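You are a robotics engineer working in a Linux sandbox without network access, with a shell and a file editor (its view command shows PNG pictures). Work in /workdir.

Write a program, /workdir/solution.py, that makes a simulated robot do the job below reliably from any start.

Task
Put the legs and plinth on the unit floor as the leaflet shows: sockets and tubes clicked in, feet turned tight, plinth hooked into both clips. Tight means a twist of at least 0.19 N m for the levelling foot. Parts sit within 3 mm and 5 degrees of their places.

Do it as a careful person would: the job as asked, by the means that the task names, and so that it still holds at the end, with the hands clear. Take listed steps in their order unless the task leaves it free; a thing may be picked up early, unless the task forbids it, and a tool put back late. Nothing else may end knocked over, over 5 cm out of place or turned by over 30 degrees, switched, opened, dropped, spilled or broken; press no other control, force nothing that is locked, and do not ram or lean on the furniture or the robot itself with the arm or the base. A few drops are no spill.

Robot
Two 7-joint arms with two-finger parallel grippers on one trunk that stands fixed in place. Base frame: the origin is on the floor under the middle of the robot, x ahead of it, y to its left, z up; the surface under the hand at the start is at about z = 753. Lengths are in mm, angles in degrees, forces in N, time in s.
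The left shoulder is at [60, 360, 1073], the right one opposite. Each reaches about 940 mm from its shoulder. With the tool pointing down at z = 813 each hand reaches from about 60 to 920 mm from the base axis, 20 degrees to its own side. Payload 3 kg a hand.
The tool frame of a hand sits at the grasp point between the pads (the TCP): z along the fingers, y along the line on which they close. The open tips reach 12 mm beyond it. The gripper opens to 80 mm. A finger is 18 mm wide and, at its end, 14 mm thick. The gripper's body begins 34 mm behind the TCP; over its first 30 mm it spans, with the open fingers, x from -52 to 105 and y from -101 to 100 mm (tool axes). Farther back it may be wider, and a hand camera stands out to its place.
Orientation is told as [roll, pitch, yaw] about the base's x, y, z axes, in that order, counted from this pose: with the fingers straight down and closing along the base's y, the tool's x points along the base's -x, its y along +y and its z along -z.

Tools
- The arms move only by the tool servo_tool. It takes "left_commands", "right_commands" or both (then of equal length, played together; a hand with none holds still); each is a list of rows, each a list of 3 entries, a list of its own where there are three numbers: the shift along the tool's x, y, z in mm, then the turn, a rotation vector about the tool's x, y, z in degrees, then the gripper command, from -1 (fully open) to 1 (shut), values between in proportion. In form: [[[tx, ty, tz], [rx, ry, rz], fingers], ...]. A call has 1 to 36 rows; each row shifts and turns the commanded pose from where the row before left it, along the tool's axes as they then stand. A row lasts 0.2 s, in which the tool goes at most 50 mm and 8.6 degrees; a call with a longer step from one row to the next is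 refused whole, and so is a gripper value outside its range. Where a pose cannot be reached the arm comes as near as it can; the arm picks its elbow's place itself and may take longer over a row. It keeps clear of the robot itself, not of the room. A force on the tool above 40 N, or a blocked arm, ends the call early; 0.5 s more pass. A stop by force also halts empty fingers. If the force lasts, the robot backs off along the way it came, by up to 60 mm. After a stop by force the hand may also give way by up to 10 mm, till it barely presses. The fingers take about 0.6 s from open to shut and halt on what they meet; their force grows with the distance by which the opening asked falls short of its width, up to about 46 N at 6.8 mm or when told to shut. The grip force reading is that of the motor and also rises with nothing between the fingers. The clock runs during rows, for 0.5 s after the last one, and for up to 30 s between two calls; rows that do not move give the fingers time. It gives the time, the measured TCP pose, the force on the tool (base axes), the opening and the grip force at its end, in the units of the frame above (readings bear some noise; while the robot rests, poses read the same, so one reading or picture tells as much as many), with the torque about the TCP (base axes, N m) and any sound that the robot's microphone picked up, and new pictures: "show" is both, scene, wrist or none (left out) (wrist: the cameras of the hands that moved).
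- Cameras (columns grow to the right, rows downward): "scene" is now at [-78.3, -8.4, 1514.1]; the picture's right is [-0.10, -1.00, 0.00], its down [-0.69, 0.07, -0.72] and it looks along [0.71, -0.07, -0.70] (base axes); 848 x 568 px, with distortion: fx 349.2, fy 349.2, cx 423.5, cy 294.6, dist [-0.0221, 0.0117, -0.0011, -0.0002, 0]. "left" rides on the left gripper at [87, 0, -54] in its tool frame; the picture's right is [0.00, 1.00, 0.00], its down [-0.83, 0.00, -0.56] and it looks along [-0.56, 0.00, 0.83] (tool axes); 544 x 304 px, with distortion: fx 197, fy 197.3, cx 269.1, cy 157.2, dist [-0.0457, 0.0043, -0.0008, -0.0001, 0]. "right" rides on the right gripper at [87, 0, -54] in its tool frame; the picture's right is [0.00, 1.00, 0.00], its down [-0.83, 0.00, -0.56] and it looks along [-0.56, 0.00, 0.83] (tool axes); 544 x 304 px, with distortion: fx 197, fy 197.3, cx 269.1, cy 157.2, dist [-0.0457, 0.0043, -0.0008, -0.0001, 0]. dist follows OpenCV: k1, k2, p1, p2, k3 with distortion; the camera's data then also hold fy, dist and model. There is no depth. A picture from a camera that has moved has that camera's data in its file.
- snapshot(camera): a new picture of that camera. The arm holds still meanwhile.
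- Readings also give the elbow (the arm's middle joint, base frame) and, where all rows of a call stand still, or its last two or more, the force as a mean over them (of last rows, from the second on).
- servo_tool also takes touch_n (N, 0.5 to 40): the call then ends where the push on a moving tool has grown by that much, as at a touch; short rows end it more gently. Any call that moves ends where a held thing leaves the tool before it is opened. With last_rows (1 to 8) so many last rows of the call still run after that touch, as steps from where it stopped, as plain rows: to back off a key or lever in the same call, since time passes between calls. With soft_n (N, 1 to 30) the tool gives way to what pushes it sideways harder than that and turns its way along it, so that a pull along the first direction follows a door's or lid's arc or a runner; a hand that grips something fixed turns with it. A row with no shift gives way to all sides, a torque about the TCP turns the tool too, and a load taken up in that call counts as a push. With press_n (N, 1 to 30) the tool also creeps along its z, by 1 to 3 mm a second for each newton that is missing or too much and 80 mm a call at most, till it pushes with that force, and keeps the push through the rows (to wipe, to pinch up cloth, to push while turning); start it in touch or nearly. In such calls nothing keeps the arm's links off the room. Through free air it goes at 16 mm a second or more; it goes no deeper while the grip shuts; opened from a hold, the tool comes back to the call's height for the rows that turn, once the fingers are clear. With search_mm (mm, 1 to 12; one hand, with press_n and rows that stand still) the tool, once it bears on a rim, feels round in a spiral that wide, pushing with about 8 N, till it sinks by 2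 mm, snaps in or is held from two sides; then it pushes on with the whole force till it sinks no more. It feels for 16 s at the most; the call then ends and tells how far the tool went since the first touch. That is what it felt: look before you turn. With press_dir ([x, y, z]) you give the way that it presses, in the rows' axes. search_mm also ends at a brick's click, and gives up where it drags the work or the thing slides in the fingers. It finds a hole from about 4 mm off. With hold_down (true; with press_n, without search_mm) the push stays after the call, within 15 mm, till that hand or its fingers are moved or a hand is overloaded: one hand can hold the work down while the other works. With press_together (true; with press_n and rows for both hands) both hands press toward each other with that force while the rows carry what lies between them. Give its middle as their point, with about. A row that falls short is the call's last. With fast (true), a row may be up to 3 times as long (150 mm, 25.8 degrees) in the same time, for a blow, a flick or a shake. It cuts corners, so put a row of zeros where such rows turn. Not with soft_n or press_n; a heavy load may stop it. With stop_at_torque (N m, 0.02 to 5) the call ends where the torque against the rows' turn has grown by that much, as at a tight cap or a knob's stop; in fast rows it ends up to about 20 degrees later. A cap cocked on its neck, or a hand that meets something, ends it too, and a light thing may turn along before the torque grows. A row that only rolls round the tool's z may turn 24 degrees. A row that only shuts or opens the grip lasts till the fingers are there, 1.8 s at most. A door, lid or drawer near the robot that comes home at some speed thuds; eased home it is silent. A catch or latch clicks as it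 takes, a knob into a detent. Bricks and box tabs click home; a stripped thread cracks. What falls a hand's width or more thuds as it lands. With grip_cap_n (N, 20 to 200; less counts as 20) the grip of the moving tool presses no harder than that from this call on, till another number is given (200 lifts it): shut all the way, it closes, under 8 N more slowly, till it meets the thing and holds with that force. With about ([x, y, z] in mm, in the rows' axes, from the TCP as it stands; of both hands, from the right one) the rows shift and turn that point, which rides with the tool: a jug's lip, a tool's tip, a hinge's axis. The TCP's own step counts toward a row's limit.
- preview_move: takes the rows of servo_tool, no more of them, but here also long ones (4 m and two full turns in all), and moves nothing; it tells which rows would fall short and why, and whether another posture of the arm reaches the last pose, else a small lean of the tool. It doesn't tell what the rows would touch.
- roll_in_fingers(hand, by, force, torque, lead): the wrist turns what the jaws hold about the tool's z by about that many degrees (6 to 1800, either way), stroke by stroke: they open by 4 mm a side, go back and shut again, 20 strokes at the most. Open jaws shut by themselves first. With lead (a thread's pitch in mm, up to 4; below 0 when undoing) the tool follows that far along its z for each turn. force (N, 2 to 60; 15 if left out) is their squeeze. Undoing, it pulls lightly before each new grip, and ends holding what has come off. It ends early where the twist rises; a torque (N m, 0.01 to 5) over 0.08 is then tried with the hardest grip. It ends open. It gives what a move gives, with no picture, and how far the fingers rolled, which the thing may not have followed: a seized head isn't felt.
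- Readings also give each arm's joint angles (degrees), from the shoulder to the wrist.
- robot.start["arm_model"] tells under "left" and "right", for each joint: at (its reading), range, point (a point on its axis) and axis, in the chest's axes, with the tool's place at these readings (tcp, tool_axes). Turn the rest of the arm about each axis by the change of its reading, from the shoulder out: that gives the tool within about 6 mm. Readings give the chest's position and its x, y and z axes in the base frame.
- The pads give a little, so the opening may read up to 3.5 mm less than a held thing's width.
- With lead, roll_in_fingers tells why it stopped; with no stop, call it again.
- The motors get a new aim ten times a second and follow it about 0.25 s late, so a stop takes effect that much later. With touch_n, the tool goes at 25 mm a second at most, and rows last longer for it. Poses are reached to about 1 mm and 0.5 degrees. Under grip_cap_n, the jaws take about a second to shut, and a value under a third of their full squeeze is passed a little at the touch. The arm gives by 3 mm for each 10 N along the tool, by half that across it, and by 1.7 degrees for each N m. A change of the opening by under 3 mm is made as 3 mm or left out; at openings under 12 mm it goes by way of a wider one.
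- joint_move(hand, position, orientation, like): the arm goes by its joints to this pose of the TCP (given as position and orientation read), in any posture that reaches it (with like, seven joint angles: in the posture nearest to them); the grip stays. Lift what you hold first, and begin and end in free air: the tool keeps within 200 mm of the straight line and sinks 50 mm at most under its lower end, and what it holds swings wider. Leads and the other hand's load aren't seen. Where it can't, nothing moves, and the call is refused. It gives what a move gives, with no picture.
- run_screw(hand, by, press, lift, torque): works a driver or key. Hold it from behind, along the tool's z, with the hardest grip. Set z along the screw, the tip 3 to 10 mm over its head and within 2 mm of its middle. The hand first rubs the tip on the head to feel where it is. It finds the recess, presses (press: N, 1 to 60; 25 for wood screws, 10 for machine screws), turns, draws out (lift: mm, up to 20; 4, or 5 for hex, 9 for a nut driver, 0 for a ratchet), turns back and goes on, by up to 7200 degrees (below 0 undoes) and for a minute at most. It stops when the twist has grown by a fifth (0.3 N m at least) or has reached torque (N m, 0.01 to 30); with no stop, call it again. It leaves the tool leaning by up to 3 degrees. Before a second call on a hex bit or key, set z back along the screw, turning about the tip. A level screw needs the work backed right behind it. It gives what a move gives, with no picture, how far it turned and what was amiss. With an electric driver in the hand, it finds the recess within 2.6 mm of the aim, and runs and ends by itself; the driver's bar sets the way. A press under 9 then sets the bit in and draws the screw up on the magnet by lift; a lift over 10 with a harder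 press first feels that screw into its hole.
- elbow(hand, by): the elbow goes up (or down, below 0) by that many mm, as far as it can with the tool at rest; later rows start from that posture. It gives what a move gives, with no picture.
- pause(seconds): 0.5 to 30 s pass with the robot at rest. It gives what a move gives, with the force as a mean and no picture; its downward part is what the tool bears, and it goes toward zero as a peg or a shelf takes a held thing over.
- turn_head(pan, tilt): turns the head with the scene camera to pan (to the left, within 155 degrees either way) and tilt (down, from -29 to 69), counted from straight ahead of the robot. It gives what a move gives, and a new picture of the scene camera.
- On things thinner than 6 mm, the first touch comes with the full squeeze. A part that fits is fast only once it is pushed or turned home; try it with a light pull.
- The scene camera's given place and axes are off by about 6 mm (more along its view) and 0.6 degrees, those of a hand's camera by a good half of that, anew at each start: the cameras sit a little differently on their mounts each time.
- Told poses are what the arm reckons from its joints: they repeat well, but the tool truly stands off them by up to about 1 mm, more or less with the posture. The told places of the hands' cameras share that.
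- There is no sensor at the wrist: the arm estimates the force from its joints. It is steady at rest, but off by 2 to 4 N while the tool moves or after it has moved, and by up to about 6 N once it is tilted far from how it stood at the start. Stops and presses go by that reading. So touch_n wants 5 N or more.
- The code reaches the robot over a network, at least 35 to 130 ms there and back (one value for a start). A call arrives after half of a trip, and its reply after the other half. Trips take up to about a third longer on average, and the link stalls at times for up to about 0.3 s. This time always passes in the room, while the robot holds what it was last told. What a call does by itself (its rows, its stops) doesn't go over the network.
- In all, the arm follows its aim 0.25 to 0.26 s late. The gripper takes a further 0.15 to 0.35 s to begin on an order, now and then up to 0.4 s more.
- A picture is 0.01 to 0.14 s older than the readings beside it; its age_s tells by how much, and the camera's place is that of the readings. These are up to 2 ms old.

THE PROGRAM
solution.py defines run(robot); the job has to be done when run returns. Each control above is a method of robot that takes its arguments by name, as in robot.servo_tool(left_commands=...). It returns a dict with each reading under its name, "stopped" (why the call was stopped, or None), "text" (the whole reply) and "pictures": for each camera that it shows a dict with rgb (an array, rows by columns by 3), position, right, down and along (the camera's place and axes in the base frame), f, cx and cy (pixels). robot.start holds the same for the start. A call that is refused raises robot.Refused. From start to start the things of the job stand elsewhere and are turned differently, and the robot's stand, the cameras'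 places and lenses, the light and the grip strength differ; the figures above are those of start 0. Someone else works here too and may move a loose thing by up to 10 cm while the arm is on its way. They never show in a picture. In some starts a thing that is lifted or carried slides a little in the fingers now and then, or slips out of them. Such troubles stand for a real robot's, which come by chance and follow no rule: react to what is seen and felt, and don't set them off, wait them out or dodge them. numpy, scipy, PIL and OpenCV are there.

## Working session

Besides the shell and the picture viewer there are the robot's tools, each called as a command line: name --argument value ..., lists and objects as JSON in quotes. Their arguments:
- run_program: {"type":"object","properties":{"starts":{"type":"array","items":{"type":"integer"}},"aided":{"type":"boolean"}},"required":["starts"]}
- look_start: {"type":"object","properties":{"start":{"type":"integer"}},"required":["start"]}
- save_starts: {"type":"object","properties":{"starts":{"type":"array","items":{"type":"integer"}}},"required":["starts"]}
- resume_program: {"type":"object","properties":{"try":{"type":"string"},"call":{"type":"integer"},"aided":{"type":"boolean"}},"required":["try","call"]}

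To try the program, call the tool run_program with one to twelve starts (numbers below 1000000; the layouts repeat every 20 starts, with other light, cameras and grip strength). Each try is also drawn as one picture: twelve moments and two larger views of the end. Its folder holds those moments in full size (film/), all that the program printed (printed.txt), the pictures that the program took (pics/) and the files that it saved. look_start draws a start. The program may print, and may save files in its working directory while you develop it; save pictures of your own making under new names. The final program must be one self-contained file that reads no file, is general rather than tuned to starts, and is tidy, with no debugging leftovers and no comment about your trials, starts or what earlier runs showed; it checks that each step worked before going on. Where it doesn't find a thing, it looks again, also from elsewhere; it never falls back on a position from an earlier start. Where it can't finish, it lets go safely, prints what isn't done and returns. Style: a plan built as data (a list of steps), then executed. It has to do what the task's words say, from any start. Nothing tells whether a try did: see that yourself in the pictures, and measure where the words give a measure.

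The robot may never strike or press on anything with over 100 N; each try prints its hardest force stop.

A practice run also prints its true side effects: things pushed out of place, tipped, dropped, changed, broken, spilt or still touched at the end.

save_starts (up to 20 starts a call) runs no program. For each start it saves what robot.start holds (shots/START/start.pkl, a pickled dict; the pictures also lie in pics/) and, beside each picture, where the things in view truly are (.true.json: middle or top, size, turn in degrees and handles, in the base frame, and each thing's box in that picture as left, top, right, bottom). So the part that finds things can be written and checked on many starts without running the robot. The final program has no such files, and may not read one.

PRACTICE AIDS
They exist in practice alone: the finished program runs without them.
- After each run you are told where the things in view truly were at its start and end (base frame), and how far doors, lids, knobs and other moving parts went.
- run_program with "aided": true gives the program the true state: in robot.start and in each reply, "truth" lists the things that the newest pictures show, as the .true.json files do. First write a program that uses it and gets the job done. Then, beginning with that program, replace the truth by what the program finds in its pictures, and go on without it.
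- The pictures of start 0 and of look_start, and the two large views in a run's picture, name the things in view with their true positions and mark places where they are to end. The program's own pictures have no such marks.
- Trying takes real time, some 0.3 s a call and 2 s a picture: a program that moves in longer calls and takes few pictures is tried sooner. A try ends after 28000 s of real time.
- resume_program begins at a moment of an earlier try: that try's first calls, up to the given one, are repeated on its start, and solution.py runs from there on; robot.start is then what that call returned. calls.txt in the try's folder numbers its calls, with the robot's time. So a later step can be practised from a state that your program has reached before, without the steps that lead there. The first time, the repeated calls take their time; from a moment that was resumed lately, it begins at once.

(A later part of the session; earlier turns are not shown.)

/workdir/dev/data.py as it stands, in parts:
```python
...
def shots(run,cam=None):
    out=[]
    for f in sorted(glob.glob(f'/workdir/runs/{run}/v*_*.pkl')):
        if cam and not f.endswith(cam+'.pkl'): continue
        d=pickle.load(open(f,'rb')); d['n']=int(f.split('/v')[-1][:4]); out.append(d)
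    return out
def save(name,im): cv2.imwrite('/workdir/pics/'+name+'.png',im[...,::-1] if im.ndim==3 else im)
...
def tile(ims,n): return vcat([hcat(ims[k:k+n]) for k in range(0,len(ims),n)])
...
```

```bash
cd /workdir && cat src/20_vision.py
```

```text
# ---------------------------------------------------------------------------- seeing

FOUND = 0.45                    # the least share of an outline that has to lie on edges of the picture
DIRECTIONS = circle(1, count=16)
DEBUG = 0


def ramp(values, zero, one):
    return np.clip((values - zero) / (one - zero), 0, 1)


class Camera:
    """What has been learnt about a camera: how it shows white, and how it sits off its told place."""

    def __init__(self):
        self.white, self.fix = None, np.eye(4)


class View:
    def __init__(self, picture, camera, fingers=()):
        self.camera = camera
        self.matrix = np.array([[picture["f"], 0, picture["cx"]], [0, picture.get("fy", picture["f"]), picture["cy"]],
                                [0, 0, 1]])
        axes = np.column_stack([picture["right"], picture["down"], picture["along"]])
        self.told = frame(picture["position"], Rotation.from_matrix(axes).as_matrix())
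        self.rgb = cv2.undistort(picture["rgb"].astype(np.float32), self.matrix, np.array(picture.get("dist", [0.0] * 5)))
        self.blind = np.full(self.rgb.shape[:2], np.inf, np.float32)
        for corners in fingers:
            self.paint(self.blind, corners, 0)
        self.blind = cv2.erode(self.blind, np.ones((3, 3)))

    @property
    def pose(self):
        return self.told @ self.camera.fix

    def project(self, points, pose=None):
        """Columns and rows of points, and their depths."""
        pose = self.pose if pose is None else pose
        scaled = (points - pose[:3, 3]) @ (pose[:3, :3] @ self.matrix.T)
        depth = np.maximum(scaled[..., 2], 5.0)
        return scaled[..., :2] / depth[..., None], scaled[..., 2]

    def paint(self, image, corners, value):
        pixels, depth = self.project(corners)
        if depth.min() > 5:
            hull = cv2.convexHull(np.round(pixels).astype(np.int32))
            mask = cv2.fillConvexPoly(np.zeros(image.shape, np.uint8), hull, 1)
            np.minimum(image, value, out=image, where=mask > 0)

    def colours(self, pixels):
        return np.stack([sample(self.rgb[..., channel], pixels, np.nan) for channel in range(3)], axis=-1)

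    def likeness(self, colour):
        """For each pixel, from 0 to 1: how much it looks like that colour."""
        rgb = cv2.GaussianBlur(self.rgb, (0, 0), 0.7) / self.camera.white
        light = rgb.mean(axis=2)
        red, warm = (rgb[..., 0] - rgb[..., 1]) / (light + 0.05), (rgb[..., 0] - rgb[..., 2]) / (light + 0.05)
        reddish = ramp(red, 0.35, 0.65) * ramp(warm / np.maximum(red, 0.1), 1.7, 1.4)
        if colour == "red":
            return reddish
        if colour == "black":
            return ramp(light + 0.2 * warm, 0.45, 0.3) * (1 - reddish)
        plain = ramp(warm, 0.42, 0.25)
        if colour == "grey":
            return plain * ramp(light, 0.12, 0.24) * ramp(light + 2.5 * np.minimum(warm, 0.02), 1.0, 0.7)
        zero, one = {"dark": (0.8, 0.64), "white": (0.4, 0.6), "paper": (0.12, 0.26)}[colour]
        return plain * ramp(light, zero, one)


def sample(image, pixels, outside=0.0):
    return map_coordinates(image, [pixels[..., 1], pixels[..., 0]], order=1, cval=outside)


class Sight:
    """A view made ready to look for things of one colour among the other, known ones."""

    def __init__(self, view, colour, others):
        self.view, self.colour, self.likeness, self.response_cache = view, colour, view.likeness(colour), {}
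        self.cover = np.minimum(view.blind, 1e4)        # for each pixel, the depth beyond which nothing is seen
        for body in others:
            for solid in body.shape.solids:
                corners = carry(body.pose, solid.corners)
                depth = view.project(corners.mean(axis=0))[1] - 6
                view.paint(self.cover, corners, 0 if body.shape.colour == colour else depth)
        self.cover = cv2.erode(self.cover, np.ones((5, 5)))

    def shows(self, points):
        pixels, depth = self.view.project(points)
        return pixels, (depth > 5) & (depth < sample(self.cover, pixels.round()))

    def outline(self, body):
        """Points of a body on its outline, and the outward directions there."""
        points, outward, hulls = [], [], []
        for solid in body.shape.solids:
            corners = carry(body.pose, solid.corners)
            pixels = self.view.project(corners)[0]
            first = cv2.convexHull(pixels.astype(np.float32), returnPoints=False).ravel()
            second = np.roll(first, -1)
            sides = pixels[second] - pixels[first]
            normals, ends = unit(sides + 1e-9)[:, ::-1] * (1, -1), np.cumsum(length(sides))
            stations = np.linspace(0, ends[-1], int(np.clip(ends[-1] / 3, 8, 70)), endpoint=False)
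            side = np.searchsorted(ends, stations, side="right")
            back = ((ends[side] - stations) / length(sides)[side])[:, None]
            points.append(back * corners[first[side]] + (1 - back) * corners[second[side]])
            outward.append(normals[side])
            hulls.append((normals, (normals * pixels[first]).sum(axis=1)))
        points, outward = np.vstack(points), np.vstack(outward)
        beside = self.view.project(points)[0] + 1.5 * outward
        keep = np.all([(beside @ normals.T - offsets).max(axis=1) > 0 for normals, offsets in hulls], axis=0)
        keep &= points[:, 2] > body.ground - 1.5
        return points[keep], outward[keep]

    def borders(self, inside, outside):
        """How well the colours on the two sides of an edge suit the outline of the sought thing."""
        return inside * (1 - (0.35 if self.colour == "grey" else 0.75) * outside)

    def responses(self, slack):
        """For each outward direction and pixel: how much it looks like an outline within slack pixels."""
        if not self.response_cache:
            smooth = cv2.GaussianBlur(self.view.rgb, (0, 0), 0.8) / self.view.camera.white.astype(np.float32)
            down, right = np.gradient(smooth, axis=(0, 1))
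            slopes = [length(right * x + down * y) for x, y, _ in DIRECTIONS[:len(DIRECTIONS) // 2]] * 2
            self.response_cache[0] = [
                ramp(slopes[k] - slopes[k - len(slopes) // 4], 0.01, 0.05)
                * self.borders(*(np.roll(self.likeness, np.round(way * direction[1::-1]).astype(int), (0, 1))
                                 for way in (2.4, -2.4))) for k, direction in enumerate(DIRECTIONS)]
        if slack not in self.response_cache:
            disc = cv2.getStructuringElement(cv2.MORPH_ELLIPSE, (2 * slack + 1,) * 2)
            self.response_cache[slack] = np.array([cv2.blur(cv2.dilate(response, disc), (slack | 1,) * 2)
                                                   for response in self.response_cache[0]])
        return self.response_cache[slack]

    def support(self, body, shifts, slack_mm):
        """For each shift of the body: how much of its outline the picture bears out, and how much of it shows."""
        points, outward = self.outline(body)
        pixels, shown = self.shows(points + shifts[:, None])
        slack = slack_mm * self.view.matrix[0, 0] / length(body.middle - self.view.pose[:3, 3])
        responses = self.responses(int(np.clip(np.round(slack), 1, 10)))
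        columns, rows = np.moveaxis(np.round(pixels * shown[..., None]).astype(int), -1, 0)
        borne = responses[np.argmax(outward @ DIRECTIONS[:, :2].T, axis=1), rows, columns]
        return (borne * shown).sum(axis=1), shown.sum(axis=1) + 0.1 * len(points) + 1

    def edges(self, body, reach):
        """The outline's points that show, their outward directions, the edges that lie nearest, their strengths."""
        points, outward = self.outline(body)
        pixels, shown = self.shows(points)
        points, outward, pixels = points[shown], outward[shown], pixels[shown]
        offsets = np.arange(-reach - 2.5, reach + 2.6, 0.5)
        line = pixels[:, None] + outward[:, None] * offsets[:, None]
        colours, likeness, offsets = self.view.colours(line) / self.view.camera.white, sample(self.likeness, line), offsets[5:-5]
        slope = np.nan_to_num(length(colours[:, 6:-4] - colours[:, 4:-6]))
        fitting = self.borders(likeness[:, :-10], likeness[:, 10:])
        best = np.argmax(np.sqrt(slope) * fitting * (1 - 0.4 * (offsets / reach) ** 2), axis=1)
        near = np.abs(offsets - offsets[best, None]) <= 2
        weights = near * np.maximum(slope - 0.6 * (near * slope).max(axis=1, keepdims=True), 0) + 1e-9 * near
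        found = (weights * offsets).sum(axis=1) / weights.sum(axis=1)
        strength = (ramp(slope, 0.015, 0.045) * ramp(fitting, 0.1, 0.55))[np.arange(len(best)), best]
        return points, outward, pixels + outward * found[:, None], strength


def shift_onto(body, sights, shifts, slack_mm):
    """Moves the body by that one of the shifts which suits the pictures best, and tells how well."""
    borne, shown = np.sum([sight.support(body, shifts, slack_mm) for sight in sights], axis=0)
    best = np.argmax(borne / shown)
    body.pose = shifted(body.pose, shifts[best])
    return borne[best] / shown[best]


def fit(body, sights, freedom, axes=np.eye(3)):
    """Draws the body onto the edges in the pictures, and tells the share of its outline that then lies on them.

    Its freedom is how far it may be off, along and about the given axes."""
    start, pivot, freedom = body.pose, body.middle, np.array(freedom, float)

    def motion(amounts):
        move = amounts * freedom
        return frame(pivot + axes @ move[:3], turn(axes @ move[3:], 1)) @ frame(-pivot)

    def misses(amounts, marks, since):
        step = motion(amounts) @ inverse(motion(since))
        return np.concatenate([((sight.view.project(carry(step, points))[0] - edge) * outward).sum(axis=1)
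                               for sight, (points, outward, edge, _) in zip(sights, marks)])

    amounts = np.zeros(6)
    for reach in (6, 4, 3, 2):
        marks, since = [sight.edges(body, reach) for sight in sights], amounts
        strength = np.concatenate([mark[3] for mark in marks])
        amounts = least_squares(lambda a: np.r_[strength * np.arcsinh(misses(a, marks, since) / (0.25 * reach)) / 2, a],
                                amounts, method="lm", ftol=1e-3).x
        body.pose = motion(amounts) @ start
    return float((strength * ramp(np.abs(misses(amounts, marks, since)), 1.8, 0.8)).sum() / (len(strength) + 10))


def likely_spots(sights, area, heights, size):
    """Places in the area where the sought colour shows from all sides, the clearest first."""
    step = size / 8
    points = grid(spaced(area[0][0], area[1][0], step), spaced(area[0][1], area[1][1], step), heights)
    total, count = 0, 0
    for sight in sights:
        pixels, shown = sight.shows(points)
        total, count = total + shown * sample(sight.likeness, pixels), count + shown
    share = gaussian_filter(total / np.maximum(count, min(2, len(sights))), (3, 3, 0)).max(axis=2)
    peaks = (share == maximum_filter(share, 7)) & (share > 0.25)
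    return points[peaks][np.argsort(-share[peaks]), 0, :2]


def best_match(guesses, sights, spread, freedom):
    """Of some guesses at one thing, the one that suits the pictures best, and how well."""
    ticks = np.linspace(-spread, spread, 11)
    shifts = grid(ticks, ticks, [0]).reshape(-1, 3)
    guesses = sorted(guesses, key=lambda guess: -shift_onto(guess, sights, shifts, spread / 8))[:14]
    guesses = sorted(guesses, key=lambda guess: -shift_onto(guess, sights, shifts / 4, spread / 24))[:5]
    scores = [(fit(guess, sights, freedom) + shift_onto(guess, sights, np.zeros((1, 3)), 0)) / 2 for guess in guesses]
    return guesses[int(np.argmax(scores))], max(scores)


def right_way_round(body, sights):
    """Flips a body whose outline is nearly the same both ways, where its dark marks say so."""
    def evidence(pose):
        total = 0.0
        for sight in sights:
            light = sight.view.rgb.mean(axis=2)
            points, outward = sight.outline(body)
            pixels, shown = sight.shows(points)
            for point, facing in body.shape.dark_marks:
                mark = carry(pose, point)
                pixel, seen = sight.shows(mark[None])
                squareness = (pose[:3, :3] @ facing) @ unit(sight.view.pose[:3, 3] - mark)
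                if seen[0] and squareness > 0.25 and shown.any():
                    own = np.median(sample(light, (pixels - 2.5 * outward)[shown]))
                    total += squareness * (0.75 - sample(light, pixel)[0] / own)
        return total

    if body.shape.dark_marks:
        body.pose = max(body.pose, body.pose @ body.shape.flip, key=evidence)


def straighten(body):
    """Makes a body that was seen all but upright quite so."""
    if angle_between(body.pose[:3, 2], Z) < 5:
        middle, axes = body.middle, axes_along(Z, body.pose[:3, 0])
        body.pose = frame(middle - axes @ body.shape.middle, axes)


def ways_to_lie(shape, spot, levels):
    """The poses that a loose thing may have at a spot: in its tray, or at rest on a top of one of the levels."""
    ways = [Body(shape, shape.resting((*spot, levels[0] - shape.sunk)), levels[0])] if shape.sunk else []
    for level, tilt in itertools.product(levels, shape.tilts):
        yaws = [0] if shape.round and tilt % 180 == 0 else range(0, 360, 10 if shape.size > 100 else 24)
        ways += [Body(shape, shape.resting((*spot, level), tilt, yaw), level) for yaw in yaws]
    return ways


def find(shapes, views, known, area, levels):
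    """The things of these shapes, all of one colour, that the views show in an area; the surest first."""
    sights = [Sight(view, shapes[0].colour, known) for view in views]
    size, found = shapes[0].size, []
    heights = np.add.outer(levels, np.ptp(shapes[0].corners[:, 2]) * np.array([0.3, 0.7])).ravel()
    for spot in likely_spots(sights, area, heights, size)[:14]:
        if all(body.distance(np.array([*spot, body.middle[2]])) > 5 for _, body in found):
            guesses = [guess for shape in shapes for guess in ways_to_lie(shape, spot, levels)]
            body, quality = best_match(guesses, sights, 0.55 * size, (5, 5, 3, 4, 4, 10))
            if DEBUG: print('       spot',spot.round(),body.shape.name,body.middle.round(),round(angle_between(body.pose[:3,2],Z)),round(quality,2))
            if quality > FOUND:
                found.append((quality, body))
    bodies = []
    for quality, body in sorted(found, key=lambda entry: -entry[0]):
        if clearance(carry(body.pose, body.shape.surface), bodies) > -4:
            right_way_round(body, sights)
            straighten(body)
            body.quality = quality
            bodies.append(body)
    return bodies
```

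```bash
cd /workdir && cat src/30_arm.py dev/trace.py dev/data.py dev/tcal.py
```

```text
# ---------------------------------------------------------------------------- the arms

ROW_MM, CARRY_MM, ROW_DEGREES, ROLL_DEGREES, MAX_ROWS = 45.0, 30.0, 8.0, 23.0, 36
STILL = (np.zeros(3), np.zeros(3))
HAND = np.vstack([Box((-20, -102, -110), (20, 102, -34)).surface(17),       # housing
                  Box((-52, -16, -83), (-29, 16, -47)).surface(16),         # box on its back
                  Box((80, -16, -80), (111, 16, -50)).surface(16),          # camera
                  Box((33, -5, -92), (80, 5, -68)).surface(16),             # its stalk
                  circle(46, -110, 16), circle(88, -120, 24)])              # flange and handle
PAD, KNUCKLE = Box((-9, 0, -6), (9, 14, 12)), Box((-11, 10, -34), (11, 28, -16))
FINGER = np.vstack([PAD.surface(7), KNUCKLE.surface(11)])
FINGER_PIECES = [PAD.corners, np.vstack([Box((-9, 6, -6), (9, 16, 12)).corners, Box((-11, 10, -40), (11, 40, -22)).corners])]


def both_fingers(points, opening):
    one = points + Y * opening / 2
    return [one, one * (1, -1, 1)]


class Trouble(Exception):
    """A step did not go as planned."""


class Arm:
    def __init__(self, cell, name):
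        self.cell, self.robot, self.name = cell, cell.robot, name
        self.side = 1 if name == "left" else -1
        start = self.robot.start
        model = start["arm_model"][name]
        point, axis = np.array(model["point"]), np.array(model["axis"])
        self.shoulder = np.array(start["chest position"]) + point[0] @ np.array(start["chest axes"])
        self.span = length(point[3] - point[1]) + length(point[5] - point[3])
        to_tcp = np.array(model["tcp"]) - point[5]
        self.hand_length, self.wrist_offset = abs(to_tcp @ axis[6]), length(np.cross(to_tcp, axis[6]))
        self.twist_range = np.sort(-self.side * np.array(model["range"][6]))
        self.aim = self.pose                            # the commanded pose
        self.asked_opening = float(self.read("opening"))
        self.held, self.hold = None, None               # the part in the fingers and its pose in the tool's frame
        self.camera_fix = np.eye(4)

    def read(self, what):
        return np.array(self.cell.reading[f"{self.name}_{what}"], float)

    @property
    def pose(self):
        angles = Rotation.from_euler("xyz", self.read("orientation"), degrees=True)
        return frame(self.read("position"), angles.as_matrix() @ FINGERS_DOWN)

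    # -- what the arm can reach

    def wrist(self, pose):
        flange = pose[:3, 3] - self.hand_length * pose[:3, 2]
        toward = self.shoulder - flange
        return flange + self.wrist_offset * unit(toward - pose[:3, 2] * (toward @ pose[:3, 2]))

    def spare_reach(self, pose):
        return float(self.span - length(self.wrist(pose) - self.shoulder))

    def twist(self, pose):
        """The last joint's angle: how far the tool is turned about its z from camera-toward-shoulder."""
        toward = (self.shoulder - pose[:3, 3]) @ pose[:3, :3]
        middle = self.twist_range.mean()
        return middle + wrap(-heading(toward) - middle)

    def spare_twist(self, pose):
        twist = self.twist(pose)
        return min(twist - self.twist_range[0], self.twist_range[1] - twist)

    def posed(self, position, direction=-Z, twist=0.0):
        position = np.asarray(position, float)
        return spun(frame(position, axes_along(direction, self.shoulder - position)), twist)

    def viewing(self, target, distance, lean, twist):
        """The pose from which the camera has the target in the clear part of its picture."""
        outward = unit((target - self.shoulder) * (1, 1, 0))
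        axes = self.posed(target, turn(np.cross(outward, Z), lean) @ -Z, twist)[:3, :3]
        return frame(target - axes @ (np.array([87, 0, -54]) + distance * turn(Y, -24) @ Z), axes)

    def points(self, pose, opening=None):
        """The hand and its wrist as points in the base frame."""
        opening = float(self.read("opening")) if opening is None else opening
        return np.vstack([carry(pose, np.vstack([HAND, *both_fingers(FINGER, opening)])),
                          self.wrist(pose) + circle(55, -68, 8)])

    def swept(self, poses):
        load = [carry(pose @ self.hold, self.held.shape.surface) for pose in poses] if self.held else []
        return np.vstack([self.points(pose) for pose in poses] + load)

    # -- moving

    def send(self, steps, **options):
        """Plays steps of (shift, turn) with the grip as it is asked now."""
        fingers = float(np.clip(1 - self.asked_opening / 40, -1, 1))
        rows = [[shift.tolist(), rotation.tolist(), fingers] for shift, rotation in steps]
        reply = self.cell.reading = self.robot.servo_tool(**{self.name + "_commands": rows}, **options)
        for shift, rotation in steps:
            self.aim = self.aim @ frame(shift, turn(rotation, 1))
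        if reply["stopped"] or "press_n" in options:
            self.aim = self.pose
        if self.held:
            self.held.pose = self.pose @ self.hold
            if self.read("opening") < 2:
                part, self.held = self.held, None
                raise Trouble(f"the {part.shape.name} slipped out of the {self.name} hand")
        return reply

    def set_opening(self, opening):
        if opening != self.asked_opening:
            self.asked_opening = opening
            self.send([STILL])

    def steps_through(self, poses, row_mm):
        here, steps = self.aim, []
        for goal in poses:
            shift, rotation = difference(here, goal)
            roll_only = length(shift) < 1e-6 and length(rotation[:2]) < 1e-6
            count = int(np.ceil(max(length(shift) / row_mm, 0.1,
                                    length(rotation) / (ROLL_DEGREES if roll_only else ROW_DEGREES))))
            steps += [(shift @ turn(rotation, k / count) / count, rotation / count) for k in range(count)]
            here = goal
        return steps

    def glide(self, *poses, row_mm=None):
        """Straight lines through free air, and a correction where the last pose was missed."""
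        for _ in range(3):
            steps = self.steps_through(poses, row_mm or (CARRY_MM if self.held else ROW_MM)) + [STILL]
            for first in range(0, len(steps), MAX_ROWS):
                stopped = self.send(steps[first:first + MAX_ROWS])["stopped"]
                if stopped:
                    raise Trouble(f"the {self.name} arm was stopped on its way: {stopped}")
            miss = max(map(length, difference(self.pose, poses[-1])))
            if miss < 1.0:
                return
            self.aim, poses = self.pose, poses[-1:]
        if miss > 3:
            raise Trouble(f"the {self.name} arm does not reach its aim")

    def feel(self, goal, force=8):
        """A slow straight move that ends at a touch. Tells whether there was one."""
        return bool(self.send(self.steps_through([goal], 5.0) + [STILL], touch_n=force)["stopped"])

    def press(self, force, steps=(STILL,) * 3, **options):
        """Pushes straight down, however the hand leans."""
        return self.send(steps, press_n=force, press_dir=(-Z @ self.pose[:3, :3]).tolist(), **options)

    def crossing(self, start, goal, height):
        """Poses from over start to over goal; the last joint turns the way that it has room for."""
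        first, last = self.twist(start), self.twist(goal)
        count = 1 + int(max(length((goal - start)[:2, 3]) / (CARRY_MM - 2),
                            max(length(difference(start, goal)[1]), abs(last - first)) / (ROW_DEGREES - 1)))
        poses = []
        for share in np.linspace(0, 1, count + 1):
            mix = (1 - share) * start + share * goal
            pose = self.posed((*mix[:2, 3], height), mix[:3, 2], (1 - share) * first + share * last)
            inward = unit((self.shoulder - pose[:3, 3]) * (1, 1, 0))
            poses.append(shifted(pose, 1.1 * max(0.0, -self.spare_reach(pose)) * inward))
        return poses

    def travel(self, goal, margin=10.0):
        """Up, across and down to the goal, as low as the things on the bench allow."""
        start, obstacles = self.aim, self.cell.obstacles(self.held)
        lowest = max(start[2, 3], goal[2, 3])
        for height in np.arange(lowest, lowest + 300, 10):
            poses = self.crossing(start, goal, height)
            if clearance(self.swept(poses), obstacles, margin) >= margin:
                rise = poses[:1] if height > start[2, 3] + 1 else []
                return self.glide(*rise, *poses[1:-1], *([poses[-1]] if height > goal[2, 3] + 1 else []), goal)
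        raise Trouble(f"there is no free way for the {self.name} arm")

    def park(self):
        rest = self.posed(self.shoulder + (360, self.side * 240, -50))
        if length(self.aim[:3, 3] - rest[:3, 3]) > 30:
            self.travel(rest)


import pickle
def say(*a):
    with open('log.txt','a') as f: print(*[np.round(x,1).tolist() if isinstance(x,(np.ndarray,float,np.floating)) else x for x in a],file=f)
class Traced:
    """dev proxy: logs every call and keeps every picture"""
    def __init__(s,robot):
        s.r=robot; s.start=robot.start; s.Refused=robot.Refused; s.n=0; s.last=robot.start
        pickle.dump(robot.start,open('start.pkl','wb'))
    def __getattr__(s,name):
        def call(**k):
            l=getattr(s.r,name)(**k); s.n+=1
            if name=='servo_tool':
                h='left' if 'left_commands' in k else 'right'; s.last=l
                extra=[x[:100] for x in l["text"].split('\n') if not x.startswith(('left_','right_','chest','head','time','pictures','stops so')) and 'joints allow' not in x]
                o={a:b for a,b in k.items() if a!='press_dir' and 'commands' not in a}
                say(f"  #{s.n} {l['time']} {h[0]}{len(k[h+'_commands'])} {o or ''} p={l[h+'_position']} o={l[h+'_orientation']} F={l[h+'_contact_force']} Mz={l[h+'_moment'][2]} op={l[h+'_opening']} q467={[l[h+'_joint angles'][i] for i in (3,5,6)]} {extra or ''}".replace(', ',','))
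            for cam,p in (l.get('pictures') or {}).items():
                pickle.dump(dict(pic=p,cam=cam,reading={a:b for a,b in s.last.items() if a not in('pictures','arm_model')},truth=l.get('truth')),open(f'v{s.n:04d}_{cam}.pkl','wb')); say(f'  #{s.n} picture {cam}')
                s.truth=l.get('truth')
            return l
        return call
import sys,glob,pickle,re,numpy as np,cv2
def build(*files):
    g={'__name__':'sol'}; import types
    m=types.ModuleType('sol'); sys.modules['sol']=m
    for f in files: exec(compile(open('/workdir/'+f).read(),f,'exec'),m.__dict__)
    return m
def shots(run,cam=None):
    out=[]
    for f in sorted(glob.glob(f'/workdir/runs/{run}/v*_*.pkl')):
        if cam and not f.endswith(cam+'.pkl'): continue
        d=pickle.load(open(f,'rb')); d['n']=int(f.split('/v')[-1][:4]); out.append(d)
    return out
def save(name,im): cv2.imwrite('/workdir/pics/'+name+'.png',im[...,::-1] if im.ndim==3 else im)
def hcat(ims):
    h=max(i.shape[0] for i in ims); return np.hstack([np.pad(i,((0,h-i.shape[0]),(0,3),(0,0))) for i in ims])
def vcat(ims):
    w=max(i.shape[1] for i in ims); return np.vstack([np.pad(i,((0,3),(0,w-i.shape[1]),(0,0))) for i in ims])
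def tile(ims,n): return vcat([hcat(ims[k:k+n]) for k in range(0,len(ims),n)])
np.set_printoptions(precision=2,suppress=True,linewidth=170)
def mkview(m,d,cam):
    r=d['reading']; h=d['cam']; F=()
    if h!='scene':
        P=m.frame(r[h+'_position'],m.Rotation.from_euler('xyz',r[h+'_orientation'],degrees=True).as_matrix()@m.FINGERS_DOWN)
        F=[m.carry(P,f) for c in m.FINGER_PIECES for f in m.both_fingers(c,r[h+'_opening'])]
    v=m.View(d['pic'],cam,F)
    if h!='scene': v.tool=P
    return v
def draw(m,sight,bodies,k=1,crop=None,flip=True,gamma=.75):
    v=sight.view; im=(255*np.clip(v.rgb/v.camera.white*.85,0,1)**gamma).astype(np.uint8)
    im[sight.cover<=0]=im[sight.cover<=0]*[1,.8,1]
    im=cv2.resize(im,None,fx=k,fy=k,interpolation=cv2.INTER_CUBIC)
    for b in bodies:
        P,n=sight.outline(b); uv,sh=sight.shows(P)
        for p,s in zip(uv,sh):
            if abs(p).max()<3000: cv2.circle(im,tuple(np.round((p+.5)*k-.5).astype(int).tolist()),1 if k>2 else 0,(0,255,0) if s else (0,0,255),-1)
    if crop:
        c=(v.project(bodies[0].middle)[0]*k).astype(int); im=np.pad(im,((crop,crop),(crop,crop),(0,0))); c=np.clip(c,0,[im.shape[1]-2*crop,im.shape[0]-2*crop]); im=im[c[1]:c[1]+2*crop,c[0]:c[0]+2*crop]
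    return np.ascontiguousarray(im[::-1,::-1] if flip else im)
from data import *
import time
m=build('src/10_geometry.py','src/15_parts.py','src/20_vision.py','src/30_arm.py'); globals().update({k:v for k,v in m.__dict__.items() if k[0]!='_'})
def white(views,floor):
    P=carry(floor.pose,grid(spaced(-120,120,20),spaced(-120,120,20),[0]).reshape(-1,3))
    return np.nanmedian(np.vstack([np.stack([sample(v.rgb[...,c],v.project(P)[0],np.nan) for c in range(3)],-1) for v in views]),axis=0)
def calibrate(views,floor,cam):
    sights=[Sight(v,'dark',[]) for v in views]; holes=np.array(list(HOLES.values()),float)
    ticks=spaced(-36,36,4); G=[Body(HOLE_PATTERN,spun(floor.pose,a)) for a in (0,90,180,270)]
    sc=[shift_onto(b,sights,grid(ticks,ticks,[-6,0,6]).reshape(-1,3),5) for b in G]; pose=G[np.argmax(sc)].pose; print('   ',np.array(sc),pose[:3,3])
    marks=[]
    for s in sights:
        for h in holes:
            b,q=best_match([Body(HOLE,pose@frame(h))],[s],10,(3,3,0,0,0,0))
            if q>FOUND: marks.append((s.view,h,s.view.project(b.pose[:3,3])[0]))
    def unpack(x): return frame(x[:3],turn(x[3:6],1)), spun(shifted(pose,x[6:9]),x[9])
    def res(x):
        fix,fl=unpack(x)
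        return np.r_[np.concatenate([np.arcsinh((v.project(carry(fl,h),v.told@fix)[0]-uv)/0.4) for v,h,uv in marks]),x[:3]/3,x[3:6]/0.4]
    r=least_squares(res,np.zeros(10)); cam.fix,fl=unpack(r.x)
    print('   cal',len(marks),'fix',r.x[:6],'floor',fl[:3,3],round(heading(fl[:3,0]),2),'rms',np.sinh(r.fun[:-6]).std().round(2)*.4,'sd',np.sqrt(np.diag(np.linalg.inv(r.jac.T@r.jac)))[[0,1,2,6,7,8]])
    return fl
if __name__=='__main__':
  out={}
  for s in (7,12,13,15,17,18):
    t=time.time(); run=f'013_start{s}'
    cam=Camera(); v=mkview(m,shots(run,'scene')[0],cam)
    px=v.rgb.reshape(-1,3); lo=px.min(1); cam.white=np.median(px[lo>np.percentile(lo,95)],0)
    S=[Sight(v,'white',[])]; best=[]
    for p in likely_spots(S,((400,-500),(1000,500)),[753],FLOOR.size)[:3]:
        best.append(best_match([Body(FLOOR,frame((*p,753),turn(Z,a))) for a in range(-45,45,8)],S,80,(20,20,3,0,0,5)))
    floor,q=max(best,key=lambda b:b[1]); print(s,cam.white,white([v],floor),'floor',floor.pose[:3,3],heading(floor.pose[:3,0]),[round(b[1],2) for b in best])
    for h in('left','right'):
        cam=Camera(); V=[mkview(m,d,cam) for d in shots(run,h)[:6]]; cam.white=white(V,floor)
        fl=calibrate(V,floor,cam); out[s,h]=(cam.white,cam.fix)
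    print('   t',time.time()-t)
  pickle.dump(out,open('cams.pkl','wb'))
```

```bash
cd /workdir && cat dev/aided.py dev/collect.py dev/tfind.py dev/tdrop.py dev/t0.py; nproc; free -g | head -2
```

```text
class Cell:
    def __init__(s, robot):
        s.robot=robot; s.reading=robot.start
        s.arms={n:Arm(s,n) for n in ('left','right')}
        s.obs={'bench':Prism(np.zeros(2),758,0,(5000,5000)),
               'cl':Prism(np.array([710,105.]),772,0,(12,25)),'cr':Prism(np.array([710,-225.]),772,0,(12,25)),
               'board':Prism(np.array([725,-459.5]),856,0,(149,8)),
               'h1':Prism(np.array([627,-443.]),832,0,(10,9)),'h2':Prism(np.array([823,-443.]),832,0,(10,9)),
               'leaf':Prism(np.array([1100,-60.]),1010,0,(125,250))}
        for i in range(4):
            x=600+85*i
            s.obs[f's{i}']=Prism(np.array([x,202.]),784,29); s.obs[f'f{i}']=Prism(np.array([x,292.]),796,28); s.obs[f't{i}']=Prism(np.array([x,-300.]),822,19)
    def note(s,r):
        s.reading=r; return r
    def o(s,*skip): return [v for k,v in s.obs.items() if k not in skip]
    def snap(s,arm,name):
        r=s.robot.snapshot(camera=arm.name)
        pickle.dump(dict(pic=r['pictures'][arm.name],reading=s.reading|dict(pictures=None),truth=r.get('truth')),open(name+'.pkl','wb'))
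        return r.get('truth',[])
    def truth(s,arm,name,kind,near):
        T=[t for t in s.snap(arm,name) if kind in t['name']]
        t=min(T,key=lambda t:np.linalg.norm(np.array(t['centre'][:2])-near[:2])) if T else None
        say('TRUE',name,t and (t['centre'],t['yaw'],t['tilt']),'tcp',arm.pose[:3,3]); return t
    def use(s,name):
        a=s.arms[name]; o=s.arms['right' if name=='left' else 'left']
        park=o.posed((420,o.side*600,1020))
        if np.linalg.norm(o.pose[:3,3]-park[:3,3])>30: o.travel(park,s.o())
        return a
def leaning(arm,p,lean,twist=0,az=None):
    p=np.array(p,float); az=heading(p-arm.shoulder) if az is None else az
    return frame(p,turn(Z,az)@turn(Y,-lean)@FINGERS_DOWN@turn(Z,twist))
def pick(c,arm,key,G,opening,load,up,kind):
    say('PICK',key)
    arm.set_opening(opening)
    arm.travel(shifted(G,(0,0,up)),c.o())
    arm.settle(shifted(G,(0,0,up)))
    t=c.truth(arm,key+'_pre',kind,G[:3,3])
    arm.glide(G); arm.set_opening(0); arm.load=carry(np.linalg.inv(G),load); c.obs.pop(key,None)
    arm.glide(shifted(G,(0,0,up+8))); c.truth(arm,key+'_up',kind,G[:3,3])
def run(robot):
    c=Cell(robot)
    H={'NL':(620,38),'NR':(620,-158),'FL':(792,38),'FR':(792,-158)}
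    try: job(c,H)
    except Trouble as e:
        say('TROUBLE',e); print('TROUBLE',e)
        for a in c.arms.values(): c.snap(a,'trouble_'+a.name)
def job(c,H):
    for i,h,hand,lean in ((0,'FR','right',10),(1,'NR','left',10),(2,'NL','left',10),(3,'FL','left',15)):
        a=c.use(hand); x=600+85*i
        pick(c,a,f's{i}',leaning(a,(x,202,783.5),lean),56,circle(29,746,12,(x,202)),28,'socket')
        G=leaning(a,(*H[h],783.5),lean)
        a.travel(shifted(G,(0,0,26)),c.o()); c.truth(a,f's{i}_over','socket',G[:3,3]); a.glide(shifted(G,(0,0,15))); a.settle(shifted(G,(0,0,15)))
        r=a.press(30,search_mm=4)
        if 'snap' not in str(r.get('heard')): a.press(30,5)
        a.load=None; a.set_opening(56); a.glide(shifted(G,(0,0,32))); c.obs[h]=Prism(np.array(H[h],float),784,29); c.truth(a,f's{i}_done','socket',G[:3,3])
    for i,h,lean in ((0,'FL',18),(1,'NL',0),(2,'FR',10),(3,'NR',10)):
        a=c.use('right'); x=600+85*i
        pick(c,a,f't{i}',leaning(a,(x,-300,809),lean),50,circle(19,748,12,(x,-300)),38,'tube')
        G=leaning(a,(*H[h],825),lean)
        a.travel(shifted(G,(0,0,34)),c.o()); c.truth(a,f't{i}_over','tube',G[:3,3]); a.glide(shifted(G,(0,0,23))); a.settle(shifted(G,(0,0,23)))
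        r=a.press(30,search_mm=4)
        if 'snap' not in str(r.get('heard')): a.press(30,5)
        a.load=None; a.set_opening(50); a.glide(shifted(G,(0,0,42))); c.obs[h]=Prism(np.array(H[h],float),838,21); c.truth(a,f't{i}_done','tube',G[:3,3])
    def clip_pose(t):
        R=turn(Z,t['yaw']+90); return frame(np.array([*t['centre'][:2],758])-12.6*R[:,0],R)
    for h,lean in (('FR',0),('FL',18)):
        a=c.use('right'); a.travel(a.posed((700,-370,920)),c.o())
        t=c.truth(a,'clip'+h,'clip',np.array([560,-380.])); P=clip_pose(t)
        G=frame(P[:3,3]+(-18.5,0,15.5),turn(X,-15)@turn(Z,-90)@FINGERS_DOWN)
        pick(c,a,'c'+h,G,24,carry(P,np.vstack([circle(21,0),circle(8,0,8,(38,0))])),32,'clip')
        Q=frame((700,-60,758)); G2=Q@np.linalg.inv(P)@G
        a.travel(shifted(G2,(0,0,25)),c.o()); a.glide(shifted(G2,(0,0,0.5)),row_mm=15); a.load=None; a.set_opening(24); a.glide(shifted(G2,(0,0,35)))
        P=clip_pose(c.truth(a,'clipb'+h,'clip',Q[:3,3]))
        G=leaning(a,P[:3,3]+(0,0,14+lean/7),lean,az=15)
        pick(c,a,'cc'+h,G,56,carry(P,np.vstack([circle(21,0),circle(8,0,8,(38,0))])),32,'clip')
        G2=frame((*H[h],838))@np.linalg.inv(P)@G
        a.travel(shifted(G2,(0,0,14)),c.o()); c.truth(a,'clipover'+h,'clip',G2[:3,3]); a.glide(shifted(G2,(0,0,3))); a.settle(shifted(G2,(0,0,3)))
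        a.press(10,search_mm=4)
        a.load=None; a.set_opening(56); a.glide(shifted(G2,(0,0,14))); c.truth(a,'clipdone'+h,'clip',G2[:3,3])
    for i,h,hand,lean in ((0,'FR','right',22),(3,'FL','left',0),(2,'NL','left',0),(1,'NR','left',0)):
        a=c.use(hand); x=600+85*i
        lo=a.twist_range[0]+12
        pick(c,a,f'f{i}',leaning(a,(x,292,793),lean),72,np.vstack([circle(10,743,12,(x,292)),circle(28,784,12,(x,292))]),30,'foot')
        G=leaning(a,(*H[h],888),lean)
        a.travel(shifted(G,(0,0,14)),c.o()); c.truth(a,f'f{i}_over','foot',G[:3,3]); a.glide(shifted(G,(0,0,3))); a.settle(shifted(G,(0,0,3)))
        a.press(8,search_mm=4)
        a.load=None; a.set_opening(72); c.truth(a,f'f{i}_in','foot',G[:3,3])
        z=a.pose[2,3]
        a.glide(leaning(a,(*H[h],z),0))
        def roll(deg,step=ROLL_DEGREES,**kw):
            n=int(np.ceil(abs(deg)/step)); return a.send([((0,0,0),(0,0,deg/n))]*n,**kw)
        done=0
        while done<1390:
            d=min(280,1390-done)
            roll(lo-a.twist(a.pose)); a.settle(a.posed((*H[h],871-done/120),twist=lo)); a.set_opening(0)
            roll(d,press_n=12); done+=d
            if done<1390: a.set_opening(72)
        c.truth(a,f'f{i}_a','foot',G[:3,3]); c.truth(a,f'f{i}_a','tube',G[:3,3])
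        a.set_opening(72); roll(-150); a.set_opening(0); a.press(25,5)
        roll(3,press_n=25)
        for k in range(3):
            r=roll(40,2,press_n=25,stop_at_torque=0.3)
            c.truth(a,f'f{i}_b','foot',G[:3,3]); c.truth(a,f'f{i}_b','tube',G[:3,3]); c.truth(a,f'f{i}_b','clip',G[:3,3])
            if r['stopped']: break
        a.set_opening(72); a.glide(shifted(a.pose,(0,0,32))); c.obs[h]=Prism(np.array(H[h],float),862,28)
    a=c.use('right')
    P=frame((725,-459.5,758)); G=frame((655,-459.5,848),turn(Y,-30)@FINGERS_DOWN)
    pts=np.vstack([box_points((-149,-8,0),(149,8,98),25),box_points((-104,8,45),(-92,25,72),12),box_points((92,8,45),(104,25,72),12)])
    c.obs.pop('h1'); c.obs.pop('h2'); c.obs.pop('board')
    a.travel(shifted(G,(0,0,90)),c.o())
    pick(c,a,'board',G,40,carry(P,pts),30,'board')
    G2=frame((851,-60,758),turn(Z,90))@np.linalg.inv(P)@G
    say('spare',a.spare_reach(G2),a.twist(G2))
    a.travel(shifted(G2,(0,0,75)),c.o('leaf')); a.glide(shifted(G2,(0,0,18))); a.settle(shifted(G2,(0,0,18))); c.truth(a,'b_over','board',G2[:3,3])
    a.send(a.steps_through([shifted(G2,(0,0,-3))],4),touch_n=6); c.truth(a,'b_in','board',G2[:3,3])
    a.press(12,4); c.truth(a,'b_in2','board',G2[:3,3])
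    a.load=None; a.set_opening(40); a.glide(shifted(G2,(0,0,50))); c.truth(a,'b_done','board',G2[:3,3])

class Cell:
    def __init__(s, robot):
        s.robot=robot; s.reading=robot.start
        s.arms={n:Arm(s,n) for n in ('left','right')}
        s.b={'bench':Body(Shape('b','',[Box((-3000,-3000,-50),(3000,3000,0))]),frame((0,0,758))),'board':Body(PLINTH,frame((725,-459.5,758),turn(Z,-90)))}
        for i in range(4):
            x=600+85*i
            s.b[f's{i}']=Body(SOCKET,frame((x,202,758))); s.b[f'f{i}']=Body(FOOT,frame((x,292,743))); s.b[f't{i}']=Body(TUBE,frame((x,-300,748)))
    def obstacles(s,*skip): return [b for b in s.b.values() if b not in skip]
def run(robot):
    robot=Traced(robot); c=Cell(robot); rng=np.random.default_rng(int(robot.start['left_position'][0]))
    L,R=c.arms['left'],c.arms['right']; C=np.array([720,-60,758.])
    def look(a,t,*v): a.travel(a.viewing(np.array(t,float),*v)); robot.snapshot(camera=a.name)
    L.park(); R.park(); robot.snapshot(camera='scene')
    for a in (L,R):
        say('CAL',a.name)
        for v in ((270,0,-105),(270,30,-60),(330,0,0),(225,0,20),(270,30,60),(270,0,105)): look(a,C,*v)
        say('SIDE')
        for v in ((300,10,70),(300,10,0),(300,10,-70)): look(a,C+(0,a.side*320,0),*v)
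        a.park()
    def drop(a,key,z,op,to,speed):
        say('DROP',key); b=c.b[key]; a.set_opening(op)
        G=a.posed(b.pose[:3,3]*(1,1,0)+(0,0,z)); a.travel(shifted(G,(0,0,45))); robot.snapshot(camera=a.name); a.glide(G); a.set_opening(0)
        a.held=b; a.hold=inverse(G)@b.pose
        try:
            a.glide(shifted(G,(0,0,to[2]-z))); robot.snapshot(camera=a.name)
            goal=frame(to,G[:3,:3]); d=unit(goal[:3,3]-a.aim[:3,3]); a.glide(shifted(goal,-d*speed*3)); robot.snapshot(camera=a.name)
            a.held=None; a.asked_opening=80; a.send(a.steps_through([shifted(goal,d*speed)],speed))
        except Trouble as e: say('TROUBLE',e)
        a.held=None; del c.b[key]; a.set_opening(80); a.glide(shifted(a.aim,(0,0,60)))
    drop(L,'s0',783,56,(rng.uniform(620,780),rng.uniform(-120,60),812),30)
    drop(L,'f1',793,72,(rng.uniform(620,780),rng.uniform(-120,60),rng.uniform(850,900)),30)
    L.park()
    drop(R,'t1',809,50,(rng.uniform(620,780),rng.uniform(-180,-60),860),30)
    drop(R,'t0',809,50,(rng.uniform(620,780),rng.uniform(-180,-60),850),15)
    for a in (R,L):
        say('SEARCH')
        for v in ((300,10,70),(300,10,0),(300,10,-70)): look(a,C+(0,a.side*80,0),*v)
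        a.park()
    robot.snapshot(camera='scene'); say([(t['name'],t['centre'],t['tilt']) for t in robot.truth if abs(t['centre'][1]-202)>1 and abs(t['centre'][1]-292)>1 and abs(t['centre'][1]+300)>1 and 'plinth' not in t['name']])
    a=R; 
    rows=[[sh.tolist(),ro.tolist(),-1] for sh,ro in a.steps_through([a.posed((700,-100,900)),a.posed((700,-100,800),unit(np.array([0,1,-1.])),40),a.posed((900,100,800))],1000)][:36]
    r=robot.preview_move(right_commands=rows); say({k:v for k,v in r.items() if k not in('pictures',)})
    robot.turn_head(pan=150,tilt=-25)
from tcal import *
cams=pickle.load(open('cams.pkl','rb'))
NAME={'socket':'leg socket','tube':'leg tube','foot':'levelling foot','clip':'plinth clip','plinth':'plinth board','leaflet':'leaflet'}
def camof(s,h):
    c=Camera(); c.white,c.fix=cams[s,h]; return c
def rep(b,truth):
    T=[t for t in truth if t['name']==NAME[b.shape.name]]
    t=min(T,key=lambda t:length(t['centre']-b.middle))
    return f"{b.shape.name} {b.middle.round(1)} err {(b.middle-t['centre']).round(1)} tilt {angle_between(b.pose[:3,2],Z):.0f}/{t['tilt']}"+('' if b.shape.round else f" yaw {wrap(heading(b.pose[:3,0])-t['yaw']-90):.1f}")+f" q {getattr(b,'quality',0):.2f}"
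if __name__=='__main__':
  ims=[]
  for s in map(int,sys.argv[1:]):
    run=f'013_start{s}'; truth=shots(run,'scene')[0]['truth']; known=[]
    for h,area,groups in(('left',((520,100),(930,450)),[[SOCKET,FOOT]]),('right',((520,-600),(930,-200)),[[PLINTH],[TUBE],[CLIP]])):
        cam=camof(s,h); V=[mkview(m,d,cam) for d in shots(run,h)[6:9]]
        for g in groups:
            t=time.time(); B=find(g,V,known,area,[758,740]); known+=B
            print(s,h,len(B),f'{time.time()-t:.1f}s'); [print('    ',rep(b,truth)) for b in B]
        ims+=[draw(m,Sight(v,'red',[]),known,2) for v in V[:1]]
  save('m1',tile(ims[:2],1))
from tfind import *
from t0 import tbody
SH={'leg socket':SOCKET,'leg tube':TUBE,'levelling foot':FOOT,'plinth clip':CLIP}
ims=[]; m.DEBUG=1
for s in(12,13,15):
    run=f'013_start{s}'; T0=shots(run,'scene')[0]['truth']; T1=shots(run,'scene')[-1]['truth']
    known=[tbody(SH[t['name']],t,758) for t in T0 if t['name'] in SH and any(u['centre']==t['centre'] for u in T1)]+[Body(PLINTH,frame((725,-459.5,758),turn(Z,-90)))]
    for h in('left','right'):
        cam=camof(s,h); V=[mkview(m,d,cam) for d in shots(run,h)[-3:]]; K=list(known)
        for g in([SOCKET,FOOT],[TUBE]):
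            t=time.time(); B=find(g,V,K,((520,-600),(930,450)),[758,740]); K+=B
            print(s,h,len(B),f'{time.time()-t:.1f}s'); [print('    ',rep(b,T1),b.pose[:3,2].round(2),b.ground) for b in B]
        if h=='left': ims+=[draw(m,Sight(V[1],'red',[]),[b],3,110) for b in K[len(known):]]
save('m1',tile(ims,6))
from tfind import *
def ld(f,h):
    d=pickle.load(open(f,'rb')); d['cam']=h; return d
C0={}
import os
if os.path.exists('c0.pkl'):
  for h,(w,f) in pickle.load(open('c0.pkl','rb')).items(): C0[h]=Camera(); C0[h].white=w; C0[h].fix=f
else:
  for h in('left','right'):
    cam=Camera(); V=[View(pickle.load(open(f'../runs/004_start0/cal_{h}{i}.pkl','rb'))['pic'],cam) for i in range(6)]; fl=Body(FLOOR,frame((720,-60,758)))
    cam.white=white(V,fl); calibrate(V,fl,cam); C0[h]=cam
  pickle.dump({h:(c.white,c.fix) for h,c in C0.items()},open('c0.pkl','wb'))
def tbody(shape,t,ground=-np.inf):
    R=turn(Z,t['yaw']+90); return Body(shape,frame(np.array(t['centre'])-R@shape.middle,R),ground)
if __name__=='__main__':
  ims=[]
  for f,h,shape,near in(('s1_up','left',SOCKET,(685,202)),('s2_done','left',SOCKET,(620,38)),('t1_over','right',TUBE,(620,38)),('t2_pre','right',TUBE,(770,-300)),('f0_over','right',FOOT,(792,-158)),('f2_up','left',FOOT,(770,292)),('cFR_pre','right',CLIP,(699,-390)),('f3_b','left',CLIP,(805,38)),('clipoverFR','right',CLIP,(800,-158))):
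    d=ld(f'../runs/012_start0/{f}.pkl',h); v=mkview(m,d,C0[h]); t=min([t for t in d['truth'] if t['name']==NAME[shape.name]],key=lambda t:length(np.array(t['centre'][:2])-near))
    b=tbody(shape,t,758); S=[Sight(v,shape.colour,[])]; q=fit(b,S,(3,3,3,2,2,3)); print(f,rep(b,d['truth']),round(q,2),shift_onto(b,S,np.zeros((1,3)),0).round(2))
    ims.append(draw(m,S[0],[b],3,240,gamma=.6))
  save('m1',tile(ims,3))
2
               total        used        free      shared  buff/cache   available
Mem:               3           0           3           0           0           3
```

View /workdir/start0/pics/000_scene.png

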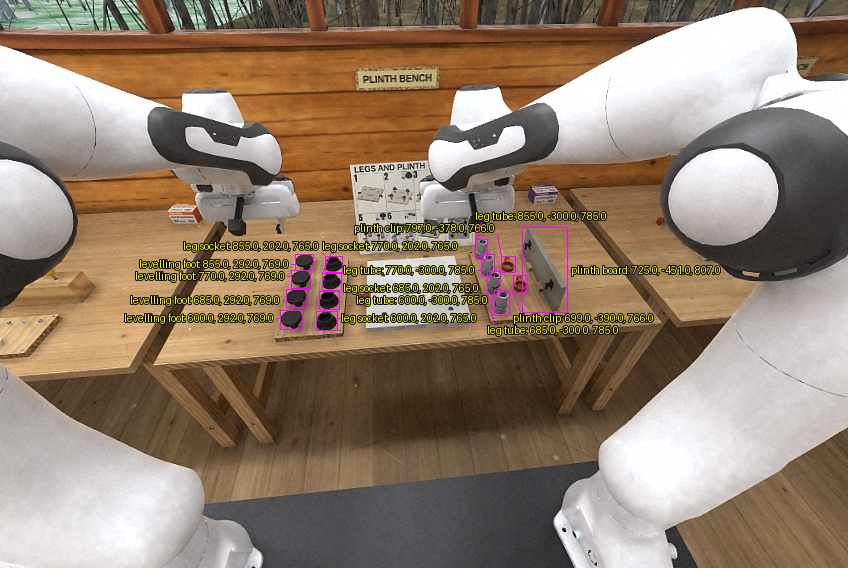

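```bash
cd /workdir/dev && cat > t1.py <<'E'
from data import *
ims=[]
for h in('left','right'):
    for d in shots('013_start13',h)[:9]: ims.append(np.ascontiguousarray(d['pic']['rgb'][::-1,::-1]))
save('m1',tile(ims,3)[:, :])
E
python3 t1.py; cd ..; python3 -c "
import cv2; im=cv2.imread('pics/m1.png'); print(im.shape)"; time (cd dev; python3 tfind.py 7 13 | cut -c1-110)
```

```text
(1842, 1641, 3)
7 left 8 4.1s
     socket [600.5 201.4 766.7] err [ 0.5 -0.6  1.7] tilt 0/0 q 0.91
     foot [600.9 291.2 769.9] err [ 0.9 -0.8  0.9] tilt 0/0 q 0.91
     socket [685.2 201.4 766.9] err [ 0.2 -0.6  1.9] tilt 0/0 q 0.91
     foot [684.2 291.2 769.7] err [-0.8 -0.8  0.7] tilt 0/0 q 0.91
     socket [770.3 201.1 765.9] err [ 0.3 -0.9  0.9] tilt 0/0 q 0.89
     socket [855.7 200.9 765. ] err [ 0.7 -1.1 -0. ] tilt 0/0 q 0.88
     foot [855.  290.8 769.2] err [-0.  -1.2  0.2] tilt 0/0 q 0.86
     foot [769.6 291.1 769.5] err [-0.4 -0.9  0.5] tilt 0/0 q 0.86
7 right 2 2.6s
     plinth [ 724.9 -450.8  806.8] err [-0.1  0.2 -0.2] tilt 0/0 yaw 0.3 q 0.70
     plinth [935.4 -93.2 791.1] err [210.4 357.8 -15.9] tilt 0/0 yaw 87.6 q 0.55
7 right 4 1.4s
     tube [ 598.9 -299.4  784. ] err [-1.1  0.6 -1. ] tilt 0/0 q 0.81
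     tube [ 684.  -298.9  783.7] err [-1.   1.1 -1.3] tilt 0/0 q 0.79
     tube [ 854.7 -297.9  785. ] err [-0.3  2.1 -0. ] tilt 0/0 q 0.78
     tube [ 769.9 -298.3  785.8] err [-0.1  1.7  0.8] tilt 0/0 q 0.76
7 right 2 1.1s
     clip [ 803.2 -374.9  761.4] err [-0.8  1.1 -4.6] tilt 0/0 yaw 0.8 q 0.75
     clip [ 681.3 -387.1  760.1] err [-0.7  1.9 -5.9] tilt 0/0 yaw -0.1 q 0.72
13 left 8 4.5s
     socket [599.3 203.2 766.2] err [-0.7  1.2  1.2] tilt 0/0 q 0.91
     foot [600.4 293.2 769.4] err [0.4 1.2 0.4] tilt 0/0 q 0.91
     socket [684.2 203.2 766. ] err [-0.8  1.2  1. ] tilt 0/0 q 0.91
     foot [683.1 293.  769.6] err [-1.9  1.   0.6] tilt 0/0 q 0.91
     socket [769.3 202.9 765.3] err [-0.7  0.9  0.3] tilt 0/0 q 0.89
     foot [768.4 292.9 769.3] err [-1.6  0.9  0.3] tilt 0/0 q 0.89
     socket [853.9 202.9 765.4] err [-1.1  0.9  0.4] tilt 0/0 q 0.88
     foot [853.8 292.5 769. ] err [-1.2  0.5  0. ] tilt 0/0 q 0.87
13 right 2 2.8s
     plinth [ 724.4 -452.9  805.3] err [-0.6 -1.9 -1.7] tilt 0/0 yaw -0.1 q 0.77
     plinth [ 974.  -134.6  789.4] err [249.  316.4 -17.6] tilt 0/0 yaw -92.2 q 0.57
13 right 4 1.8s
     tube [ 600.  -300.8  782.3] err [ 0.  -0.8 -2.7] tilt 0/0 q 0.81
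     tube [ 854.8 -301.3  784.3] err [-0.2 -1.3 -0.7] tilt 0/0 q 0.79
     tube [ 684.7 -301.   783.2] err [-0.3 -1.  -1.8] tilt 0/0 q 0.78
     tube [ 770.2 -301.3  781.8] err [ 0.2 -1.3 -3.2] tilt 0/0 q 0.78
13 right 2 1.1s
     clip [ 817.7 -385.4  763.5] err [-0.3 -1.4 -2.5] tilt 0/0 yaw -0.0 q 0.77
     clip [ 646.6 -384.   759.5] err [-1.4 -1.  -6.5] tilt 6/0 yaw -3.5 q 0.71
real	0m20.112s
user	0m19.337s
sys	0m0.872s
```

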